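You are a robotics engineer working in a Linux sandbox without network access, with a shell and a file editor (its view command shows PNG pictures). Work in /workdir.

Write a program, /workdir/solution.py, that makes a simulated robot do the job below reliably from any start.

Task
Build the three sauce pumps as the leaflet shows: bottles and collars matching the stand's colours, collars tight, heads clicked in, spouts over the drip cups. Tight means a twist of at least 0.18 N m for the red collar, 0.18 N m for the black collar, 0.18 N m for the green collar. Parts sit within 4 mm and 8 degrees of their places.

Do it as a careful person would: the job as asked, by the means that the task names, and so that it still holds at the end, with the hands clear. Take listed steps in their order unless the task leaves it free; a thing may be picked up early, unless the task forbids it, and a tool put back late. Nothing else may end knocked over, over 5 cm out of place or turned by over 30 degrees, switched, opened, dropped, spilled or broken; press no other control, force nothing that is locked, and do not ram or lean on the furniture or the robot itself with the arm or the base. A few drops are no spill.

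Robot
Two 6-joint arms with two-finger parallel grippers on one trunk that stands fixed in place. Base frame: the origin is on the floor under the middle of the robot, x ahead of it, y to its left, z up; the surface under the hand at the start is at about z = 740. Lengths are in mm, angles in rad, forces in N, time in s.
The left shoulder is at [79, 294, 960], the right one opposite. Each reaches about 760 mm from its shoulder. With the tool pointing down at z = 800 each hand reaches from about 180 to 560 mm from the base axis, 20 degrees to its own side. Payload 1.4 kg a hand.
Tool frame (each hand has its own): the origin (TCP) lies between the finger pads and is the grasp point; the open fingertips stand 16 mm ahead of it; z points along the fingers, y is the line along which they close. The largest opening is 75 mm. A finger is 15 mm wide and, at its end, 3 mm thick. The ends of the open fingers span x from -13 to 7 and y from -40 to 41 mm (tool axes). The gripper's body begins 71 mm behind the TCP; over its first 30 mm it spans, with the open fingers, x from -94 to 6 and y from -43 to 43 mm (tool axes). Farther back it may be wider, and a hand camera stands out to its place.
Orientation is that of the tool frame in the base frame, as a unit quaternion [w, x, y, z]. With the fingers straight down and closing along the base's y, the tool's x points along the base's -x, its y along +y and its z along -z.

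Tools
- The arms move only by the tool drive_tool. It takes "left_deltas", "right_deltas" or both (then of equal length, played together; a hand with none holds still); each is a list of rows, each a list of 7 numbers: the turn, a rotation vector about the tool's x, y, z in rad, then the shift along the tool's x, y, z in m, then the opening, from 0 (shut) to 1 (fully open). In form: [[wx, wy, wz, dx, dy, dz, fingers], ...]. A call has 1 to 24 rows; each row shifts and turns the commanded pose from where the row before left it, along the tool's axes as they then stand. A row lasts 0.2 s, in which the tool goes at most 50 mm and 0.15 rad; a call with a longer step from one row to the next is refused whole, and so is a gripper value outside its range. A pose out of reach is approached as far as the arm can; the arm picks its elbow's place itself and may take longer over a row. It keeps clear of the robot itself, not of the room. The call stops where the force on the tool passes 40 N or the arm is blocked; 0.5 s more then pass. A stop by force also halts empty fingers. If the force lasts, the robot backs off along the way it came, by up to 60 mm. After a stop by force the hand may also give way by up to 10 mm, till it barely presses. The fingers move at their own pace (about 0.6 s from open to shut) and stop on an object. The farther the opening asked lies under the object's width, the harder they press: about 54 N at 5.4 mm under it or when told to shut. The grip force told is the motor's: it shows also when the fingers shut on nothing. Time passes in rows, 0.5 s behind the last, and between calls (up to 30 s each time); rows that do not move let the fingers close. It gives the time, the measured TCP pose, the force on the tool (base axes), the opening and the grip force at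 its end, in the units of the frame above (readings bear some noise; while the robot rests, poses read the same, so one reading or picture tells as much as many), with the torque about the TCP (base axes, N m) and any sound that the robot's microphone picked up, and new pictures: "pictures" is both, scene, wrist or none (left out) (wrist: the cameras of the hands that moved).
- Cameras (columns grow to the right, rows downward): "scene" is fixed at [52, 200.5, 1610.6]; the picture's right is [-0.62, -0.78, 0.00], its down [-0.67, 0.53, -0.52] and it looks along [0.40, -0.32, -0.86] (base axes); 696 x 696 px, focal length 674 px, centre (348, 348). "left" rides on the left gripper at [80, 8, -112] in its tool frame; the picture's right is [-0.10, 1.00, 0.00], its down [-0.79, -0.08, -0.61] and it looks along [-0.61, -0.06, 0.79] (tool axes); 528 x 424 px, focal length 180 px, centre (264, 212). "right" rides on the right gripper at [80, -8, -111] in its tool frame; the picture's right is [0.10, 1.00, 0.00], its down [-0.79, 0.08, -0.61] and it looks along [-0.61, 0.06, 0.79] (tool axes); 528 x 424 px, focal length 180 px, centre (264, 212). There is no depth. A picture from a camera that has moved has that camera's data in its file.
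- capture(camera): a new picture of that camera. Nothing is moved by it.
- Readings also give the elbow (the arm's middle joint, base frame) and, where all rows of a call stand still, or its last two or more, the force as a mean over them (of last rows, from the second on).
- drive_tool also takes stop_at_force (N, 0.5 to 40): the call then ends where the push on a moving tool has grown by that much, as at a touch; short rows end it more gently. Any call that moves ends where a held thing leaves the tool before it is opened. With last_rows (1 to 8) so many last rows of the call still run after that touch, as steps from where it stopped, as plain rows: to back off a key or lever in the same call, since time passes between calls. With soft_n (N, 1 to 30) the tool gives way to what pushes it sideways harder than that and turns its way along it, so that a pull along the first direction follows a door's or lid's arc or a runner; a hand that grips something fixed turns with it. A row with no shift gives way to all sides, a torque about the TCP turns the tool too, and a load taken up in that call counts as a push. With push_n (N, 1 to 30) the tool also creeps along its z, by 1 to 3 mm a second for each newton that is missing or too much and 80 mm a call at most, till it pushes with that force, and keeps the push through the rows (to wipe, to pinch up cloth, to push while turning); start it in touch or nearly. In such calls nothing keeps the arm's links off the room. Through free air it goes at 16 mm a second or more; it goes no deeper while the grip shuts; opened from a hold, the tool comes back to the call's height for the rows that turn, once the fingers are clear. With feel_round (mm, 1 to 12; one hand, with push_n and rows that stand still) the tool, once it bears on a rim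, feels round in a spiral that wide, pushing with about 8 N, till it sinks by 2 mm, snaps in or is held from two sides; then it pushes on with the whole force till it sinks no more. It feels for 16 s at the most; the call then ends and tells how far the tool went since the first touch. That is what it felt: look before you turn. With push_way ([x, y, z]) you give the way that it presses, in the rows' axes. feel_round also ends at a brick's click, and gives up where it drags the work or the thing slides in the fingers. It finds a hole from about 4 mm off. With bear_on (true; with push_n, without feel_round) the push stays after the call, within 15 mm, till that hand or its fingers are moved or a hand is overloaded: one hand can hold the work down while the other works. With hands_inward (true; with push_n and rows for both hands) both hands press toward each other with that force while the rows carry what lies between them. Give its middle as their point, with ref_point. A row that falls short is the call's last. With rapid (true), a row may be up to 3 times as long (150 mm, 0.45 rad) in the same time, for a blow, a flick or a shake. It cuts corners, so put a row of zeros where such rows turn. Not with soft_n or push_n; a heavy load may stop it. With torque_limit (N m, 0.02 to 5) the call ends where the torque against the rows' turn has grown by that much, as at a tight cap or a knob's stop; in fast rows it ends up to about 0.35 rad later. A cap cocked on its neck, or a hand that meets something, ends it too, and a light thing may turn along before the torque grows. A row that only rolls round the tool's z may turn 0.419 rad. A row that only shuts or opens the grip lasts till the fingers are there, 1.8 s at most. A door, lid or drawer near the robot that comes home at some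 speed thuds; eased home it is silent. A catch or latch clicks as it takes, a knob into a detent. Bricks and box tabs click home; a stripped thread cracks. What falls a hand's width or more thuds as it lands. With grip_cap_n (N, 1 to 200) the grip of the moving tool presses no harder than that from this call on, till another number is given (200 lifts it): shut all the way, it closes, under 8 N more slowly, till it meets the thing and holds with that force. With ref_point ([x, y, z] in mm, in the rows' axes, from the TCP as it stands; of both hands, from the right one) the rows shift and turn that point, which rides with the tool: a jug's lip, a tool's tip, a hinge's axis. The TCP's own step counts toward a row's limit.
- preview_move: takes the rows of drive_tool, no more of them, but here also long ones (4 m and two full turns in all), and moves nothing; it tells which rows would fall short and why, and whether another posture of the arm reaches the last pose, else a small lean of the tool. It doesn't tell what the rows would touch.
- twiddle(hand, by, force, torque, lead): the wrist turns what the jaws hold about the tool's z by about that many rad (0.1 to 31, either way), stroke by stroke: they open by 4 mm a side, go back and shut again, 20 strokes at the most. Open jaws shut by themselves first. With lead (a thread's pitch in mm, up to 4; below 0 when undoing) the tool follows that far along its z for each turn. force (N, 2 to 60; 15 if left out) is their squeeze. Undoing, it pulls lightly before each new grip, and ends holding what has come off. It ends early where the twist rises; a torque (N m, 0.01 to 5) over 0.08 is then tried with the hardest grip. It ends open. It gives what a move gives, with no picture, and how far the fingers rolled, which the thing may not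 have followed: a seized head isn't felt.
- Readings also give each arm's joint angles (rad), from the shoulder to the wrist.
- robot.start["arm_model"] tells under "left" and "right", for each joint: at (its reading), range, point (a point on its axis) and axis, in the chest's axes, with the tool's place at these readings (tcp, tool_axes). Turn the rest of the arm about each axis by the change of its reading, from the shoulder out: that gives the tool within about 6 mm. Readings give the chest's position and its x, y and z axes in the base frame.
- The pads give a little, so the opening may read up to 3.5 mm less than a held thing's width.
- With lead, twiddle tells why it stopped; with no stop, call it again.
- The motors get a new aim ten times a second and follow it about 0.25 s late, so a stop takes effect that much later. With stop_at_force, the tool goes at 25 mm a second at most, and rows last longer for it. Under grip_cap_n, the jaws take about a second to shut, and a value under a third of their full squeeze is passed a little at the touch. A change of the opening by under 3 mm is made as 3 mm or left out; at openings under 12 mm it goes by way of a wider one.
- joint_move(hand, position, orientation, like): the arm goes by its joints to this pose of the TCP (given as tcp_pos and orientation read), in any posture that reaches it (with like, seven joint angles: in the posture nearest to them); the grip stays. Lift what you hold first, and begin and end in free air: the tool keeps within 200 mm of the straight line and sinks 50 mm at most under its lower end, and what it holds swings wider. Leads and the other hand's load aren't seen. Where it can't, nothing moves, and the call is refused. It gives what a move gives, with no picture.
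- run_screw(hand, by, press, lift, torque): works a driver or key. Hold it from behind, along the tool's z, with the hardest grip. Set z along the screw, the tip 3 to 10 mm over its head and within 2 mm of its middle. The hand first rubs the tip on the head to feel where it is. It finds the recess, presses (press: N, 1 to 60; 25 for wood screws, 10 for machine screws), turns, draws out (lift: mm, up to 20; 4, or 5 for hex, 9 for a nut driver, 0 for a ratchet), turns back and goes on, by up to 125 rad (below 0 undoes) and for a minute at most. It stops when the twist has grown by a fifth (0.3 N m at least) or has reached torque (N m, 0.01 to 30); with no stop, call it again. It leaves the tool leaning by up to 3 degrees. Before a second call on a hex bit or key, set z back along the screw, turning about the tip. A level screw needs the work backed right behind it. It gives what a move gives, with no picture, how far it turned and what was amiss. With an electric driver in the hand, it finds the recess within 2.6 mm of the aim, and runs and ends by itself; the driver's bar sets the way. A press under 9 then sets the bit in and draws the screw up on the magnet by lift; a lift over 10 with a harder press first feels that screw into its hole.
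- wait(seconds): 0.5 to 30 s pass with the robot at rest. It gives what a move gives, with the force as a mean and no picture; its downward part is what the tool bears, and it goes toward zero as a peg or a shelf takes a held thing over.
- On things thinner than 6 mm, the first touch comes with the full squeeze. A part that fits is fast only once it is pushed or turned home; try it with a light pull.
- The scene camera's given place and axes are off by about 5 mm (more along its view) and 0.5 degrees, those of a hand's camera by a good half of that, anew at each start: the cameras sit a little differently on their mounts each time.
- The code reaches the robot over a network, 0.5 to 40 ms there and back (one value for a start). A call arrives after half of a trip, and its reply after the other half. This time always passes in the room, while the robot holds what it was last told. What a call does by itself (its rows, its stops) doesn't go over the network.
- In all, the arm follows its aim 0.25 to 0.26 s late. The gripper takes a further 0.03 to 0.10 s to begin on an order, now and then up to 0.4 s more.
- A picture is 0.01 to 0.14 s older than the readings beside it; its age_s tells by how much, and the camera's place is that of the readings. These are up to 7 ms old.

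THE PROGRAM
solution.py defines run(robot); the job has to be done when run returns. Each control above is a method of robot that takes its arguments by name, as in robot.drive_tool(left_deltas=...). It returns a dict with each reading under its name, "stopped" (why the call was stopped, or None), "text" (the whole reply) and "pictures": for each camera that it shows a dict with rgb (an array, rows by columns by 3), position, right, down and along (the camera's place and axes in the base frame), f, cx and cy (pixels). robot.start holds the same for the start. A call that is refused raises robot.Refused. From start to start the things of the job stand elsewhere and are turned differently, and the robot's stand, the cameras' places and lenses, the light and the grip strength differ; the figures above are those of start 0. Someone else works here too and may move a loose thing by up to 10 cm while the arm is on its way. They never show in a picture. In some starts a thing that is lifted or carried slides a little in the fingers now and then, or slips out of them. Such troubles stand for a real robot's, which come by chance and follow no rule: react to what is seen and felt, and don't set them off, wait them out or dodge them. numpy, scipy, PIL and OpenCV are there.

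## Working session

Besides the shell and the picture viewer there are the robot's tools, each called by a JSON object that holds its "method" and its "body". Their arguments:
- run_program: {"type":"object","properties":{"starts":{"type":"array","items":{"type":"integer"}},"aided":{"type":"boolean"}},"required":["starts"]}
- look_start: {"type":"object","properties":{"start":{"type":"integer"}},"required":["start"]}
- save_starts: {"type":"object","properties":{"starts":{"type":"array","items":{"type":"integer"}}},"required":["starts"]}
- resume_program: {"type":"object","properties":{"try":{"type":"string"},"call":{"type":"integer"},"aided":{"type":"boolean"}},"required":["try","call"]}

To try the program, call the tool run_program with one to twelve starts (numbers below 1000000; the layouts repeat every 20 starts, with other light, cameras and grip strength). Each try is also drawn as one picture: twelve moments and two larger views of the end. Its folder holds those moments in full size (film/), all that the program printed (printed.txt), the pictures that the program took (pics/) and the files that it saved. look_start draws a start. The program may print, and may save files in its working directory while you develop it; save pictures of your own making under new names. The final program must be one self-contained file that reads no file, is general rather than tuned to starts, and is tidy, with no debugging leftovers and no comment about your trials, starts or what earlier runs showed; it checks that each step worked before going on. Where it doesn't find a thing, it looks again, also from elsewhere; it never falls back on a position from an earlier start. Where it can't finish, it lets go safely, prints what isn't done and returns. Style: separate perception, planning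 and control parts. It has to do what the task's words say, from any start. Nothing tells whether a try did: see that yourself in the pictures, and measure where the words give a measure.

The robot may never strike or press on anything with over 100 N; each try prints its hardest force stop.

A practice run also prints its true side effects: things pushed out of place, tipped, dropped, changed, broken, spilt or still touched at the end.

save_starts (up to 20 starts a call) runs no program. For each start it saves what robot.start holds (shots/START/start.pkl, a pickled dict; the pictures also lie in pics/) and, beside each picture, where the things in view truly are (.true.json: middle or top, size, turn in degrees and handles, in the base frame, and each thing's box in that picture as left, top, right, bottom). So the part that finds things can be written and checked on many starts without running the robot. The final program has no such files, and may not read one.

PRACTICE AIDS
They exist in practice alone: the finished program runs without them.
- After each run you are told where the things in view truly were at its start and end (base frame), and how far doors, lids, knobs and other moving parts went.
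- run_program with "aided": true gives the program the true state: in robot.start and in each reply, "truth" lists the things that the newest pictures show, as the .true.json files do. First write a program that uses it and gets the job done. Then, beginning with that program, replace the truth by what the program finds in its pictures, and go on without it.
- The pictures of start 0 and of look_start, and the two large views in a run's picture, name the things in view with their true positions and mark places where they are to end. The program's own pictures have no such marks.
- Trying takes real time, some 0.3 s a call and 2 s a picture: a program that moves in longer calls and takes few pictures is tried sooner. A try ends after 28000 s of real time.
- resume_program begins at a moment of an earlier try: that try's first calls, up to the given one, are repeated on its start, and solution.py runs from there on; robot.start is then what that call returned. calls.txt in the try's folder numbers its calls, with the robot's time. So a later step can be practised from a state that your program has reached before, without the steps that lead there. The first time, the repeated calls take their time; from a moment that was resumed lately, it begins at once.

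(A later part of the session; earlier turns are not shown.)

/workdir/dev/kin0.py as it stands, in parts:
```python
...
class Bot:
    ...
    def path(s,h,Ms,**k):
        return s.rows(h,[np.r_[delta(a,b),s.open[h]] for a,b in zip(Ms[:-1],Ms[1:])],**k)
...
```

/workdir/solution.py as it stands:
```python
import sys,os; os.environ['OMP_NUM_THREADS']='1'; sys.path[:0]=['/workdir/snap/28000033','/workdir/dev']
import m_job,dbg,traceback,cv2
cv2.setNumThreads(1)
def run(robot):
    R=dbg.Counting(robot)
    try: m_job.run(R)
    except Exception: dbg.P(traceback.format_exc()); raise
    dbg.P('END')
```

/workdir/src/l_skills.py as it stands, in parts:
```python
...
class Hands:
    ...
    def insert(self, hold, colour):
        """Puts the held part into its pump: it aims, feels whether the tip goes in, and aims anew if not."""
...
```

```bash
cd /workdir && ls && wc -l src/*.py && cat dev/mk.py
```

```text
cache
dev
old
pics
runs
shots
snap
solution.py
src
start0
   294 src/a_geometry.py
   325 src/b_models.py
   205 src/c_kinematics.py
   321 src/d_vision.py
   129 src/e_world.py
   328 src/f_detect.py
   250 src/f_track.py
   240 src/g_paths.py
   488 src/h_grasps.py
   144 src/i_plans.py
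   184 src/j_control.py
   134 src/k_looking.py
   353 src/l_skills.py
   209 src/m_job.py
  3604 total
"""mk.py dev            -> solution.py = one file with debug lines (snapshot of src)
mk.py resume RUN CALL -> the same, starting from a checkpoint
mk.py final          -> the self-contained program"""
import sys,glob,re
mode=sys.argv[1]; out=[]
for k,f in enumerate(sorted(glob.glob('/workdir/src/*.py'))):
    t=open(f).read()
    if k: t=re.sub(r'^from \w+ import \*\n','',t,count=1)
    if mode=='final': t=''.join(l for l in t.splitlines(True) if not l.rstrip().endswith('#dbg'))
    out.append(t.strip('\n')+'\n')
if mode=='final': text='\n\n'.join(out)
else:
    import os,shutil,time
    d=f"/workdir/snap/{time.strftime('%d%H%M%S')}"; os.makedirs(d); [shutil.copy(f,d) for f in glob.glob('/workdir/src/*.py')]
    text=f"import sys,os; os.environ['OMP_NUM_THREADS']='1'; sys.path[:0]=['{d}','/workdir/dev']\nimport m_job,dbg,traceback,cv2\ncv2.setNumThreads(1)\n"
    body="m_job.run(R)" if mode=='dev' else f"dbg.restore('/workdir/runs/{sys.argv[2]}/cp/{sys.argv[3]}.pkl',R).{sys.argv[4] if len(sys.argv)>4 else 'complete()'}"
    text+=f"def run(robot):\n    R=dbg.Counting(robot)\n    try: {body}\n    except Exception: dbg.P(traceback.format_exc()); raise\n    dbg.P('END')\n"
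open(sys.argv[2] if mode=='final' and len(sys.argv)>2 else '/workdir/solution.py','w').write(text)
```

```bash
cd /workdir && python dev/mk.py final /tmp/final_check.py && python -c "
import sys; sys.path.insert(0,'/tmp'); import final_check; print('ok')" && (nohup python dev/det.py > /tmp/det.out 2>&1 &) ; cat src/m_job.py src/k_looking.py
```

```text
ok
from l_skills import *

# ======================================================================================================================
# The job
# ======================================================================================================================

MOST_SETBACKS, FARTHEST_TOW = 7, 110.0


def lies_far_back(part):
    """Whether a part is behind the rack or behind the board."""
    return part.middle[0] > (RACK_X + 10 if part.middle[1] < -80 else BOARD_HALF[0] - 10)


class Job:
    def __init__(self, robot):
        first = robot.start["pictures"]["scene"]
        self.world = World(find_board(View(first, picture_pose(first))))
        self.control = Controller(robot, self.world)
        self.lookout = Lookout(self.control, np.random.default_rng(0))
        self.hands = Hands(self.lookout)
        self.setbacks = Counter()

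    def undone(self):
        """The name and the pump of each part that is not done, in the leaflet's order."""
        parts = {task: self.world.seated(*task) for task in itertools.product(FITTINGS, STATION_Y)}
        return [task for task, part in parts.items() if part is None or not is_done(part)]

    def next_task(self):
        """Within a step, the pump that is farthest from the parts comes first, and one that gave trouble last."""
        undone = self.undone()
        given_up = {colour for name, colour in undone if self.setbacks[name, colour] >= MOST_SETBACKS}
        tasks = [task for task in undone if task[1] not in given_up]
        tasks = [task for task in tasks if task[0] == tasks[0][0]]
        side = sum(np.sign(part.middle[1]) for part in self.world.loose() if tasks and part.kind.name == tasks[0][0])
        return min(tasks, key=lambda task: (self.setbacks[task] // 2, side * STATION_Y[task[1]]), default=None)

    def choose(self, name, colour):
        """A router for the part that is best put in next."""
        def suits(part):
            return part.kind.name == name and part.kind.colour in ("", colour) and part.station is None

        def router_for(part, ignoring=()):
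            return self.hands.router(part, berths_in_pump(self.world, part, colour), ignoring)

        for part in [arm.held for arm in self.world.arms if arm.held]:
            if suits(part) and self.setbacks[name, colour] % 2:
                return router_for(part)
        self.empty_hands()
        if not any(map(suits, self.world.parts)):
            self.lookout.search()
        parts = sorted(filter(suits, self.world.parts), key=lambda part: part.middle[0] - 3 * part.middle[2])
        if not parts:
            self.world.doubted.clear()
            raise Setback(f"no {name} is to be seen")
        return self.easiest(parts, router_for, self.setbacks[name, colour])

    def easiest(self, parts, router_for, setbacks):
        """The router for one of these parts. If all are hard to get at, what is in the way of one is moved first."""
        plans = []
        for router in map(router_for, parts):
            plans.append((router.plan_taking()[0], router))
            if plans[-1][0] < REGRASP_COST:
                break
        cost, router = min(plans, key=lambda plan: plan[0])
        if cost < AWKWARD_COST + 12 - 4 * setbacks:
            return router
        for part, other in itertools.product(parts, self.world.loose()):
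            if other is not part and other.distance(apply(part.pose, part.skin), 70).min() < 70:
                if router_for(part, [other]).plan_taking()[0] < min(cost - 4, AWKWARD_COST + 4):
                    self.hands.set_aside(other, part.middle)
                    return router_for(part)
        for part in filter(lies_far_back, parts):
            if self.world.board_shift() < FARTHEST_TOW - 20:
                self.draw_board_near(part)
                return router_for(part)
        if cost < NO_WAY:
            return router
        if setbacks % 2:
            self.world.forget(parts[0])
        raise Setback(f"no {parts[0].kind} can be taken", parts[0].middle)

    def draw_board_near(self, part):
        """Slides the board toward the robot, till what is on it no longer keeps the hand from a part on the table."""
        for other in self.world.loose():
            if other.middle[1] < 250 and apply(other.pose, other.kind.corners)[:, 0].min() < -BOARD_HALF[0]:
                self.hands.set_aside(other)
        self.hands.tow_board(-FARTHEST_TOW * EX, lambda: self.hands.router(part).cost_of_taking() < 4.5)

    def put_board_back(self):
        if self.world.board_shift() > 6 and self.setbacks["board"] < 4 and not any(arm.held for arm in self.world.arms):
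            self.setbacks["board"] += 1
            self.attempt(self.hands.tow_board, np.zeros(3))

    def make_way(self):
        """Picks up early, and sets aside, each part that the pumps would put out of reach once they stand."""
        foreseen = [Part(kind, upright((POCKET_X, y, FITTINGS[kind.name].seat)))
                    for y in STATION_Y.values() for kind in (BOTTLES["red"], TUBE)]

        def shut_in(part):
            return (part.kind.name not in ("drip cup", "bottle") and abs(part.middle[1]) < 195 and part.middle[0] > 0
                    and self.hands.router(part, foreseen=foreseen).cost_of_taking() > 5)

        def router_for(part, ignoring=()):
            return self.hands.router(part, ignoring=ignoring).aim_at_free_places()

        def fetch(part, setbacks):
            self.hands.put_down(self.hands.carry(self.easiest([part], router_for, setbacks)))

        for setbacks in range(3):
            parts = sorted(self.world.loose(), key=lambda part: part.middle[0])
            if all([self.attempt(self.empty_hands) and self.attempt(fetch, part, setbacks)
                    for part in parts if part in self.world.parts and shut_in(part)]):
                break

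    def empty_hands(self):
        """Sets aside what the hands hold. What cannot be carried anywhere is put down where it is."""
        for arm in self.world.arms:
            for _ in range(3):
                if arm.held:
                    self.attempt(self.hands.set_aside, arm.held)
            if arm.held:
                self.hands.lower_and_let_go(arm)

    def level_cups(self):
        """A cup that lies askew on its ring turns in the fingers as they shut, so it is first put down on the flat."""
        for part in self.world.loose():
            if part.kind is CUP and ground(part.middle) == PLATE_Z:
                self.empty_hands()
                self.hands.set_aside(part)

    def do(self, name, colour):
        part = self.world.seated(name, colour)
        P('TASK', name, colour, 'fasten' if part else 'place')  #dbg
        if part is None:
            if name == CUP.name:
                self.attempt(self.level_cups)
            self.hands.insert(self.hands.carry(self.choose(name, colour)), colour)
        else:
            self.empty_hands()
            (self.hands.click_in if part.kind is HEAD else self.hands.tighten)(part)

    def attempt(self, action, *arguments):
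        """Tells whether an action came off, and recovers if not."""
        try:
            action(*arguments)
        except Setback as setback:
            self.recover(setback)
            return False
        return True

    def recover(self, setback):
        """Gets the hands clear and takes stock where the trouble was; a part that is lost meanwhile is looked for too."""
        for _ in range(3):
            P('SETBACK', setback, setback.place)  #dbg
            try:
                self.hands.come_free()
                if setback.place is not None and not any(arm.held for arm in self.world.arms):
                    self.lookout.search(setback.place)
                return
            except Setback as further:
                setback = setback if further.place is None else further

    def build(self):
        while task := self.next_task():
            checkpoint(self, task)  #dbg
            if not self.attempt(self.do, *task):
                self.setbacks[task] += 1
            elif not any(map(lies_far_back, self.world.loose())):
                self.put_board_back()

    def audit(self):
        """Looks over the stand once more; what has got out of place counts as not done."""
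        shown = [part for part in self.world.parts if part.station and part.kind in (CUP, HEAD)]
        if shown:
            views = self.lookout.look_around(np.array([part.middle for part in shown]), 2, (220, 290))
            above = self.lookout.look_from_above()
            for part in shown:
                if part in self.world.parts:
                    self.attempt(self.hands.confirm, part, best_views(views, part, 2) + [above])

    def finish(self):
        """Leaves nothing in the hands, and the hands clear."""
        any(self.attempt(self.empty_hands) for _ in range(3))
        for arm in self.world.arms:
            any(self.attempt(self.control.park, arm) for _ in range(3))

    def run(self):
        self.lookout.survey()
        checkpoint(self, None)  #dbg
        self.make_way()
        self.complete()

    def complete(self):
        for _ in range(3):
            self.build()
            self.put_board_back()
            self.audit()
            if self.next_task() is None:
                break
        self.finish()
        for name, colour in self.undone():
            print(f"Not done: the {name} of the {colour} pump.")
        if not self.undone():
            print("All three pumps are built.")


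def run(robot):
    Job(robot).run()
from j_control import *

# ======================================================================================================================
# Control: looking
# ======================================================================================================================

WORK_LOW, WORK_HIGH = np.array([-232.0, -470, -9]), np.array([262.0, 450, 135])
STRAY = np.array([70.0, 80, 0])
ROOM_LOW, ROOM_HIGH = np.array([-260.0, -560, -6]), np.array([330.0, 660, 230])


def grid_over(low, high, step=40.0):
    x, y = np.meshgrid(np.arange(low[0], high[0] + 1, step), np.arange(low[1], high[1] + 1, step))
    return np.stack([x, y, 0 * x + 10], -1).reshape(-1, 3)


class Lookout:
    """Takes pictures, moving the hands for them where need be, and brings the world's record in line with them."""

    def __init__(self, control, random):
        self.control, self.world, self.random = control, control.world, random
        self.last_view = {}

    def look(self, arm, *unsure):
        """A hand camera's view, located by what rests in it, the unsure parts aside.

        If it is far from what the readings say, the arm may not be at rest yet, or the board have been pushed.
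        """
        for last_try in (False, True):
            expected = arm.tool
            view = self.last_view[arm] = hand_view(self.world, arm, self.control.picture(arm.name), unsure)
            P('  look' if view.located else 'NOT LOCATED', arm.name[0], view.fit.count, view.fit.support, pose_step(expected, arm.tool) * D6)  #dbg
            if last_try or view.located and gap_between(expected, arm.tool)[0] < 5.5:
                return view
            self.control.rest(arm, 3)
            self.look_from_above()

    def glance(self, arm):
        """A hand camera's view, placed by the readings alone."""
        return View(self.control.picture(arm.name), arm.tool @ arm.mount,
                    GRIPPER.bodies(inverse(arm.mount), arm.opening)[:3])

    def look_from_above(self):
        view = scene_view(self.world, self.control.picture("scene"))
        follow_board(self.world, view)
        return view

    def find_mount(self, arm):
        pictures, openings = [], []
        for width in (MAX_OPENING, 25):
            self.control.set_fingers(arm, width)
            self.control.rest(arm)
            pictures.append(self.control.picture(arm.name))
            openings.append(arm.opening)
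        arm.mount = fit_mount(arm, pictures, openings).pose

    def look_around(self, points, count, heights=(160, 240), arms=None, earlier=()):
        """Views of these points from new sides, by whichever hand gets the better ones."""
        views, bodies = [], self.world.bodies()

        def seen_from(view):
            quality = sight_quality(view, points, view.pose, view.covered(view.robot, 8))
            return view.eye, quality * in_sight(bodies, view.eye, points)

        seen = [seen_from(view) for view in earlier]
        for _ in range(count):
            options = [(gain * (1 if joint_way(arm.q, HOME) > 60 else 0.6), arm, q) for arm in arms or self.world.arms
                       for q, gain in plan_look(self.world, arm, self.last_view[arm], points, seen, heights, self.random)]
            for _, arm, q in sorted(options, key=lambda option: -option[0])[:8]:
                try:
                    self.control.go(arm, q)
                except Setback:
                    continue
                view = self.look(arm)
                seen.append(seen_from(view))
                if view.located:
                    views.append(view)
                break
        return views

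    def survey(self):
        """Calibrates the arms and finds the leaflet, the heaps and the parts."""
        world, (left, right) = self.world, self.world.arms
        first = scene_view(world, self.control.robot.start["pictures"]["scene"])
        locate_scene_camera(world, first)
        behind = Shape(UNKNOWN).box((BOARD_HALF[0] + 30, -600, TABLE_Z), (400, 600, 300)).finish()
        beside = Shape(UNKNOWN).box((-300, BOARD_HALF[1] + 70, TABLE_Z), (400, 700, 190)).finish()
        world.unseen = [Body(behind, np.eye(4)), Body(beside, np.eye(4))]
        views = []
        for arm in world.arms:
            self.find_mount(arm)
            views.append(self.look(arm))
        views, points = [view for view in views if view.located], grid_over(WORK_LOW + 40, WORK_HIGH - 30)
        views += self.look_around(points[points[:, 1] > 80], 6, (190, 260), [left], views)
        views += self.look_around(points[points[:, 1] < 200], 2, (190, 260), [right], views)
        views += self.look_around(points[points[:, 1] < 200], 7, (150, 230), [right], views)
        self.control.park(right)
        views.append(scene_view(world, self.control.picture("scene")))
        locate_scene_camera(world, views[-1])
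        first.pose = world.scene_pose
        leaflet = find_leaflet(views + [first])
        world.obstacles, world.unseen = ([leaflet], []) if leaflet else ([], world.unseen[:1])
        find_missing(world, views, WORK_LOW, WORK_HIGH, ["bottle"])
        world.obstacles += find_heaps(world, views + [first], ROOM_LOW, ROOM_HIGH)
        find_missing(world, views, WORK_LOW, WORK_HIGH)
        P('SURVEY leaflet', leaflet and leaflet.pose[:3, 3], 'missing', *world.missing())  #dbg
        faint = [part for part in world.parts if part.faint]
        P('FAINT', *faint)  #dbg
        for part in faint:
            views += self.look_around(part.middle + 20 * STAR, 2, (110, 200), earlier=views)
        if faint or world.missing():
            views += self.look_around(points, 5, (110, 200), earlier=views)
            world.parts = [part for part in world.parts if part not in faint]
            find_missing(world, views, WORK_LOW, WORK_HIGH)
            P('SURVEY missing', *world.missing())  #dbg

    def search(self, place=None):
        """Takes stock anew of the parts about a place, or of all."""
        low, high = WORK_LOW - STRAY, WORK_HIGH + STRAY + self.world.board_shift() * EX
        points = grid_over(low + 80, high - 60)
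        if place is not None:
            low, high = np.maximum(place - (160, 160, 400), low), np.minimum(place + (160, 160, 400), high)
            points = grid_over(low + 40, high - 30, 30)
        self.look_from_above()
        views = self.look_around(points, 14 if place is None else 5, (130, 230))
        for arm in self.world.arms:
            self.control.park(arm)
        views.append(self.look_from_above())
        check_loose_parts(self.world, views, low, high + 50 * EZ)
        check_pumps(self.world, views)
        check_springs(self.world, views)
        find_missing(self.world, views, low, high + 50 * EZ)
        recognise_seated(self.world)
        P('SEARCHED', place, 'missing', *self.world.missing())  #dbg
```

```bash
cd /workdir && cat src/l_skills.py
```

```text
from k_looking import *

# ======================================================================================================================
# Control: handling the parts
# ======================================================================================================================

GRIP_FORCE = {"drip cup": 12, "bottle": 45, "tube": 45, "collar": 45, "spring": 25, "head": 45}
TOWING_GRIP, TOWING_STEP = 45, 12.0
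TIGHT_TWIST, BEAR_DOWN, CLICK_PUSHES = 0.3, 2.5, (17, 23, 30)


def shows_tight(twists):
    """Whether the last twists, read step by step, lie surely above what the task asks for."""
    return twists[-1] >= 1.5 * TIGHT_TWIST or min(twists[-2:]) >= TIGHT_TWIST


class Hands:
    def __init__(self, lookout):
        self.lookout, self.control, self.world, self.random = lookout, lookout.control, lookout.world, lookout.random
        self.failed_grips = []

    def router(self, part, goals=(), ignoring=(), foreseen=()):
        return Router(self.world, part, goals, self.random, self.failed_grips, ignoring, foreseen)

    def holder(self, part):
        return next((arm for arm in self.world.arms if arm.held is part), None)

    def _find_again(self, part, fit):
        """Gives up a part that a close look does not bear out. One that has been sought anew may show less clearly."""
        sought = any(norm(part.middle - place) < 40 for place in self.world.doubted)
        if fit.count > 10 and fit.support < (0.28 if sought else 0.4 if part.kind is SPRING else 0.5):
            self.world.forget(part)
            raise Setback(f"the {part.kind} is not where it was", part.middle)

    def _pinch(self, arm, name, width, force):
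        self.control.shut(arm, force)
        P('  shut', arm.opening, width, self.control.reply[arm.name + '_grasp_force'])  #dbg
        if not width - 4.5 < arm.opening < width + 2.5:
            raise Setback(f"the fingers have missed the {name}", arm.tool[:3, 3])

    def take(self, part, hold, earlier):
        """Lifts a part, or leaves it alone if a close look shows that the plan no longer suits it.

        That look is added to the earlier ones, and the more of them there are, the more leeway a plan has.
        """
        arm, control, world = hold.arm, self.control, self.world
        planned = Part(part.kind, hold.part_pose)
        part.pose, grip = planned.pose, inverse(planned.pose) @ hold.tool
        site, closing = apply(inverse(planned.pose), hold.site), hold.closing @ planned.pose[:3, :3]
        self.failed_grips.append(hold.tool)
        control.set_fingers(arm, hold.opening)
        control.go(arm, arm.readings_for(shift(hold.hand_way) @ hold.tool))
        views = [self.lookout.look_from_above(), self.lookout.look(arm, part)][::-1]
        self._find_again(part, refit_resting(world, part, views + earlier, 4 * DEG, 2.5, lookalikes(part)))
        P('  truth', tell_truth(part))  #dbg
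        before, now = self.router(part).hand_clearance(np.array([hold.tool, part.pose @ grip]), hold.opening)
        P('  room', before, now)  #dbg
        if farthest_shift(planned, part.pose) > 5 + 7 * len(earlier) or now < min(before, 2) - 1 - len(earlier):
            earlier.append(views[0])
            self.failed_grips.pop()
            return
        control.settle(arm, shift(0.85 * hold.hand_way) @ part.pose @ grip, 2.0, 1)
        control.glide(arm, part.pose @ grip, 9)
        refit_resting(world, part, [self.lookout.look(arm, part)])
        P('  at grip', pose_step(arm.tool, part.pose @ grip) * D6, control.force(arm))  #dbg
        if gap_between(arm.tool, part.pose @ grip)[0] > 7 or control.force(arm) @ unit(hold.hand_way) > 18:
            raise Setback(f"the way to the {part.kind} is blocked", part.middle)
        control.settle(arm, part.pose @ grip, 1.5, 1)
        in_hand = inverse(arm.tool) @ part.pose
        in_hand = turned(in_hand, rot_between(in_hand[:3, :3] @ closing, EY), apply(in_hand, site))
        try:
            self._pinch(arm, part.kind, hold.width, GRIP_FORCE[part.kind.name])
        except Setback:
            world.forget(part)
            raise
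        arm.held, arm.site, arm.held_width = part, site, arm.opening
        arm.in_hand = shift(-apply(in_hand, site)[1] * EY) @ in_hand
        seen = refit_held(world, arm, self.lookout.look(arm))
        control.glide(arm, shift(hold.part_way) @ arm.tool)
        view = self.lookout.look(arm)
        if not notice_slip(world, arm, view) and not seen:
            refit_held(world, arm, view)
        self.failed_grips.pop()
        earlier.clear()

    def bring(self, hold):
        """Carries the held part to the upper end of the straight way to a berth; gives False if it slid on the way."""
        arm = hold.arm
        self.control.go(arm, arm.readings_for(shift(hold.part_way) @ hold.tool))
        return not notice_slip(self.world, arm, self.lookout.look(arm))

    def _let_go(self, hold):
        """Opens the hand, draws it back and gives views of what it has left."""
        arm, part = hold.arm, hold.arm.held
        self.control.press(arm, 1, 2)
        self.control.release(arm, hold.opening)
        self.control.glide(arm, shift(hold.hand_way) @ arm.tool)
        return [self.lookout.look_from_above(), self.lookout.look(arm, part)][::-1]

    def put_down(self, hold):
        arm, part = hold.arm, hold.arm.held
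        self.control.settle(arm, shift(hold.part_way) @ hold.tool, 2.0, 1)
        self.control.glide(arm, shift(5 * EZ) @ hold.tool)
        self.control.sink(arm, 11)
        views = self._let_go(hold)
        part.pose = laid_to_rest(part.kind, shift(-part.kind.hover(part.pose) * EZ) @ part.pose)
        self._find_again(part, refit_resting(self.world, part, views, 6 * DEG, 4))

    def carry(self, router):
        """Brings the router's part above one of its goals, by way of other grips if need be; gives the hold there."""
        part, looks = router.part, []
        for _ in range(11):
            arm = self.holder(part)
            cost, holds = router.plan_leaving(arm) if arm else router.plan_taking()
            P('PLAN', 'leave' if arm else 'take', part.kind, part.middle, cost, *map(describe, holds))  #dbg
            if not holds:
                break
            if not arm:
                self.take(part, holds[0], looks)
            elif self.bring(holds[0]):
                if holds[0].berth in router.goals:
                    return holds[0]
                self.put_down(holds[0])
        raise Setback(f"no way for the {part.kind}")

    def set_aside(self, part, away_from=None):
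        self.put_down(self.carry(self.router(part).aim_at_free_places(away_from)))

    def lower_and_let_go(self, arm):
        part = arm.held
        self.control.sink(arm, arm.tool[2, 3] - TABLE_Z)
        self.control.press(arm, 1, 2)
        self.control.release(arm, arm.opening + 2 * FINGER_ROOM)
        raise Setback(f"the {part.kind} was put down short of its place", part.middle)

    def _sight(self, arm, stack, mouth):
        """Finds a pump's parts one by one, from where the held part does not hide them."""
        tool = plan_sighting(self.world, arm, self.lookout.last_view[arm], stack, mouth)
        if tool is not None:
            self.control.glide(arm, tool)
        view = self.lookout.look(arm, *stack)
        steer_by(self.world, arm, view, stack, mouth)
        for part in stack[::-1]:
            refit_seated(self.world, part, [view], (0.1, 0.7))
        snap(view, [arm.held, *stack], self.world.all_but(None), 'sight', mouth, 60, 5)  #dbg

    def _tip_offset(self, arm, colour):
        """Looks where the held part's tip is from its mouth."""
        part, name = arm.held, arm.held.kind.name
        stack, mouth = self.world.stack(name, colour), self.world.spot(name, colour, FITTINGS[name].mouth)
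        view = self.lookout.glance(arm) if stack else self.lookout.look(arm)
        if stack:
            steer_by(self.world, arm, view, stack, mouth)
        snap(view, [part, *stack], self.world.all_but(None), 'aim', mouth, 50, 6)  #dbg
        return apply(part.pose, on_axis(FITTINGS[name].tip)) - mouth, view

    def _aim(self, arm, colour, offset):
        """Steers the held part's tip to an offset from its mouth, by sight; gives the offset that it got to."""
        part, fitting = arm.held, FITTINGS[arm.held.kind.name]
        target = self.world.spot(part.kind.name, colour, fitting.mouth) + offset
        for gain in (1, 1, 0.7, 0.7):
            self.control.glide(arm, blend(arm.tool, tool_over(arm, on_axis(fitting.tip), target), gain))
            miss = self._tip_offset(arm, colour)[0] - offset
            P('  miss', miss, np.degrees(part.pose[:2, 2]))  #dbg
            if norm(miss[:2]) < 0.25 + 0.35 * fitting.play and angle_between(part.pose[:3, 2], EZ) < 1.5 * DEG:
                break
        return offset + miss

    def insert(self, hold, colour):
        """Puts the held part into its pump: it aims, feels whether the tip goes in, and aims anew if not."""
        arm, part, control, world = hold.arm, hold.arm.held, self.control, self.world
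        fitting, stack = FITTINGS[part.kind.name], world.stack(part.kind.name, colour)
        mouth, depth = world.spot(part.kind.name, colour, fitting.mouth), fitting.mouth - fitting.tip - hold.berth.pose[2, 3]

        def entered():
            return fitting.mouth - apply(part.pose, on_axis(fitting.tip))[2]

        if fitting.play < 1:
            self._sight(arm, stack, mouth)
        if fitting.tip:
            control.glide(arm, tool_over(arm, np.zeros(3), mouth + 7 * EZ))
        hunch = Hunch(mouth - apply(tool_over(arm, on_axis(fitting.tip), mouth), arm.mount[:3, 3]), fitting.play)
        for attempt in range(6):
            start = self._aim(arm, colour, hunch.aim() + (3.5 if attempt else 5) * EZ)
            control.sink(arm, 10 - entered())
            P('  ENTERED', entered(), 'of', depth, 'from', start @ axes_from(EZ, hunch.sight), tell_truth(part))  #dbg
            past_rim = entered() > 6.5
            if past_rim:
                control.sink(arm, depth + 3 - entered())
            if entered() > depth - max(5, depth / 4):
                break
            offset, view = self._tip_offset(arm, colour)
            P('  on rim at', offset @ axes_from(EZ, hunch.sight))  #dbg
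            if not notice_slip(world, arm, view):
                hunch.rule_out(start, offset)
                if attempt == 0 and not past_rim and part.kind is not HEAD:
                    hunch.feel_depth(offset)
            control.glide(arm, shift((6 + max(entered(), 0)) * EZ) @ arm.tool)
        else:
            self.failed_grips.append(hold.tool)
            control.glide(arm, shift(20 * EZ) @ arm.tool)
            self.set_aside(part)
            raise Setback(f"the {part.kind} does not go in")
        P('  DOWN', entered(), 'of', depth)  #dbg
        views = self._let_go(hold)
        part.station = colour
        self.confirm(part, views)

    def confirm(self, part, views):
        """Makes sure that a part sits in its pump, by more views if these leave a doubt."""
        if sits_right(self.world, part, views):
            return
        views = self.lookout.look_around(part.middle + 15 * STAR, 2, part.middle[2] + np.array([70, 150]))
        if not views or not sits_right(self.world, part, views):
            part.station, part.fast = None, False
            raise Setback(f"the {part.kind} does not sit right", part.middle)

    def _close_in(self, part, height, width, angle):
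        """Brings open fingers about a seated part, so that they can turn it; gives the stroke."""
        stroke = plan_stroke(self.world, part, apply(part.pose, on_axis(height)), width, angle)
        if stroke is None:
            raise Setback(f"no grip turns the {part.kind}")
        arm, centre = stroke.arm, apply(part.pose, on_axis(height))
        P('STROKE', arm.name, np.degrees([angle, stroke.angle, np.arccos(-stroke.grip[2, 2])]))  #dbg
        self.control.set_fingers(arm, stroke.opening)
        self.control.go(arm, arm.readings_for(shift(centre + stroke.hand_way) @ stroke.grip))
        self._track(arm, part, height, self.lookout.look(arm, part))
        self.control.glide(arm, shift(apply(part.pose, on_axis(height))) @ stroke.grip, 10)
        return stroke

    def _track(self, arm, part, height, view):
        stack = self.world.stack(part.kind.name, part.station)
        steer_by(self.world, arm, view, stack if part.kind is HEAD else [part, *stack], apply(part.pose, on_axis(height)))
        if part.kind is HEAD:
            part.pose = seat_of(self.world, part, part.station)
            refit_head(self.world, part, [view], 50 * DEG)
        snap(view, [part, *stack], self.world.all_but(None), 'track', part.middle)  #dbg

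    def _grip_axis(self, part, height, width, stroke, force):
        self._track(stroke.arm, part, height, self.lookout.glance(stroke.arm))
        self.control.settle(stroke.arm, shift(apply(part.pose, on_axis(height))) @ stroke.grip, 1.5, 1)
        try:
            self._pinch(stroke.arm, part.kind, width, force)
        except Setback:
            part.station = part.station if part.kind is not HEAD else None
            raise

    def _draw_back(self, part, stroke):
        self.control.glide(stroke.arm, shift(stroke.hand_way) @ stroke.arm.tool)
        self.confirm(part, [self.lookout.look(stroke.arm, part), self.lookout.look_from_above()])

    def tighten(self, collar):
        """Screws a collar down till the twist, less that of a stroke with open fingers, shows it tight."""
        control, height, width = self.control, COLLAR_HEIGHT / 2 + 1, 2 * COLLAR_RADIUS
        stroke = self._close_in(collar, height, width, -4 * np.pi)
        arm, count = stroke.arm, int(abs(stroke.angle) / (26 * DEG)) + 1
        idle, twists, swung = [], [0.0], abs(stroke.angle)
        for _ in range(count):
            control.swing(arm, collar.middle, stroke.angle / count)
            idle.append(control.twist(arm))
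        for _ in range(int(8 * np.pi / abs(stroke.angle)) + 1):
            control.swing(arm, collar.middle, swung)
            self._grip_axis(collar, height, width, stroke, GRIP_FORCE["collar"])
            swung = 0.0
            while swung < abs(stroke.angle) - 3 * DEG and not shows_tight(twists):
                step = min((10 if collar.pose[2, 3] < NEARLY_TIGHT_LEVEL else 30) * DEG, abs(stroke.angle) - swung)
                lead = THREAD_PITCH * step / (2 * np.pi)
                control.swing(arm, collar.middle, -step, -lead - BEAR_DOWN * (swung == 0))
                collar.pose[2, 3], swung = max(TIGHT_LEVEL, collar.pose[2, 3] - lead), swung + step
                twists.append(control.twist(arm) - np.median(idle))
            P('  twists', np.array(twists[-6:]) * 100, 'idle', np.array(idle) * 100, 'turned', (106 - collar.pose[2, 3]) * 120, 'off', arm.tool[:3, 3] - apply(collar.pose, on_axis(height)), control.force(arm), arm.opening)  #dbg
            collar.fast = shows_tight(twists)
            if collar.fast:
                control.swing(arm, collar.middle, 4 * DEG, BEAR_DOWN)
            control.release(arm, stroke.opening)
            if collar.fast:
                control.swing(arm, collar.middle, swung)
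                return self._draw_back(collar, stroke)
        raise Setback(f"the {collar.kind} does not get tight")

    def click_in(self, head):
        """Turns a head's spout over its cup, as far as one grip allows, and once it is there pushes the head home."""
        control, height, width = self.control, (STEM_HEIGHT + HEAD_HEIGHT) / 2 + 1, 2 * KNOB_RADIUS
        stroke = self._close_in(head, height, width, spout_miss(head))
        arm, swung, (low, high) = stroke.arm, 0.0, sorted((0, stroke.angle))
        self._grip_axis(head, height, width, stroke, GRIP_FORCE["head"])
        self._track(arm, head, height, self.lookout.glance(arm))
        for _ in range(3):
            angle, centre = np.clip(spout_miss(head), low - swung - 0.2, high - swung + 0.2), head.pose[:3, 3]
            P('  spout', np.degrees([spout_miss(head), angle]))  #dbg
            if abs(angle) < 1.5 * DEG:
                break
            control.swing(arm, centre, angle)
            head.pose, swung = turned(head.pose, rot(angle * EZ), centre), swung + angle
            self._track(arm, head, height, self.lookout.look(arm, head))
        if abs(spout_miss(head)) < 3.5 * DEG:
            self._push_home(arm, head)
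        control.release(arm, stroke.opening)
        self._draw_back(head, replace(stroke, hand_way=rot(swung * EZ) @ stroke.hand_way))
        if not is_done(head):
            raise Setback("the head is not clicked in with its spout over the cup")

    def _push_home(self, arm, head):
        for force in CLICK_PUSHES:
            before = arm.tool[2, 3]  #dbg
            self.control.press(arm, force, 8)
            P('  push', force, head.fast, before - arm.tool[2, 3], self.control.force(arm))  #dbg
            if head.fast:
                break
        self.control.press(arm, 1, 8)
        P('  relaxed', before - arm.tool[2, 3], self.control.force(arm))  #dbg

    def tow_board(self, offset, enough=lambda: False):
        """Slides the board by a peg or a socket, till that is at an offset from its first place or it is enough."""
        control, world = self.control, self.world

        def way_left(pin):
            return apply(world.first_place, pin + offset) - pin

        hold = plan_towing(world, way_left(np.array([0, HOLDER_YS[1], 0])))
        if hold is None:
            raise Setback("no grip slides the board")
        arm = hold.arm
        control.set_fingers(arm, hold.opening)
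        control.go(arm, arm.readings_for(shift(hold.hand_way) @ hold.tool))
        for share in (0.4, 0):
            self.lookout.look(arm)
            control.glide(arm, shift(share * hold.hand_way) @ hold.tool, 9)
        self._pinch(arm, "peg or socket", hold.width, TOWING_GRIP)
        course = unit(way_left(hold.site)) @ world.first_place[:3, :3]
        for _ in range(24):
            way, ahead = way_left(hold.site), world.first_place[:3, :3] @ course
            P('  tow', way, control.force(arm))  #dbg
            if way @ ahead < 2 or enough():
                break
            control.glide(arm, shift(0.5 * way - max(0.5 * way @ ahead - TOWING_STEP, 0) * ahead) @ arm.tool, 4)
            self.lookout.look_from_above()
        control.rest(arm, 10, soft_n=2)
        P('  eased', control.force(arm))  #dbg
        control.release(arm, hold.opening)
        control.glide(arm, shift(hold.hand_way) @ arm.tool)
        self.lookout.look_from_above()
        self.lookout.look(arm)
        P('  towed', pose_step(np.eye(4), world.first_place) * D6)  #dbg

    def come_free(self):
        """After a setback: opens an empty hand a little, and takes each hand up and away from what it may touch."""
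        for arm in self.world.arms:
            if not arm.held and self.control.fingers[arm] == 0:
                self.control.release(arm, arm.opening + 10)
            path = work_free(Space.of(self.world, arm), arm.q, 25)
            if len(path) > 1:
                self.control.follow(arm, path, CREEP_PACE)
```

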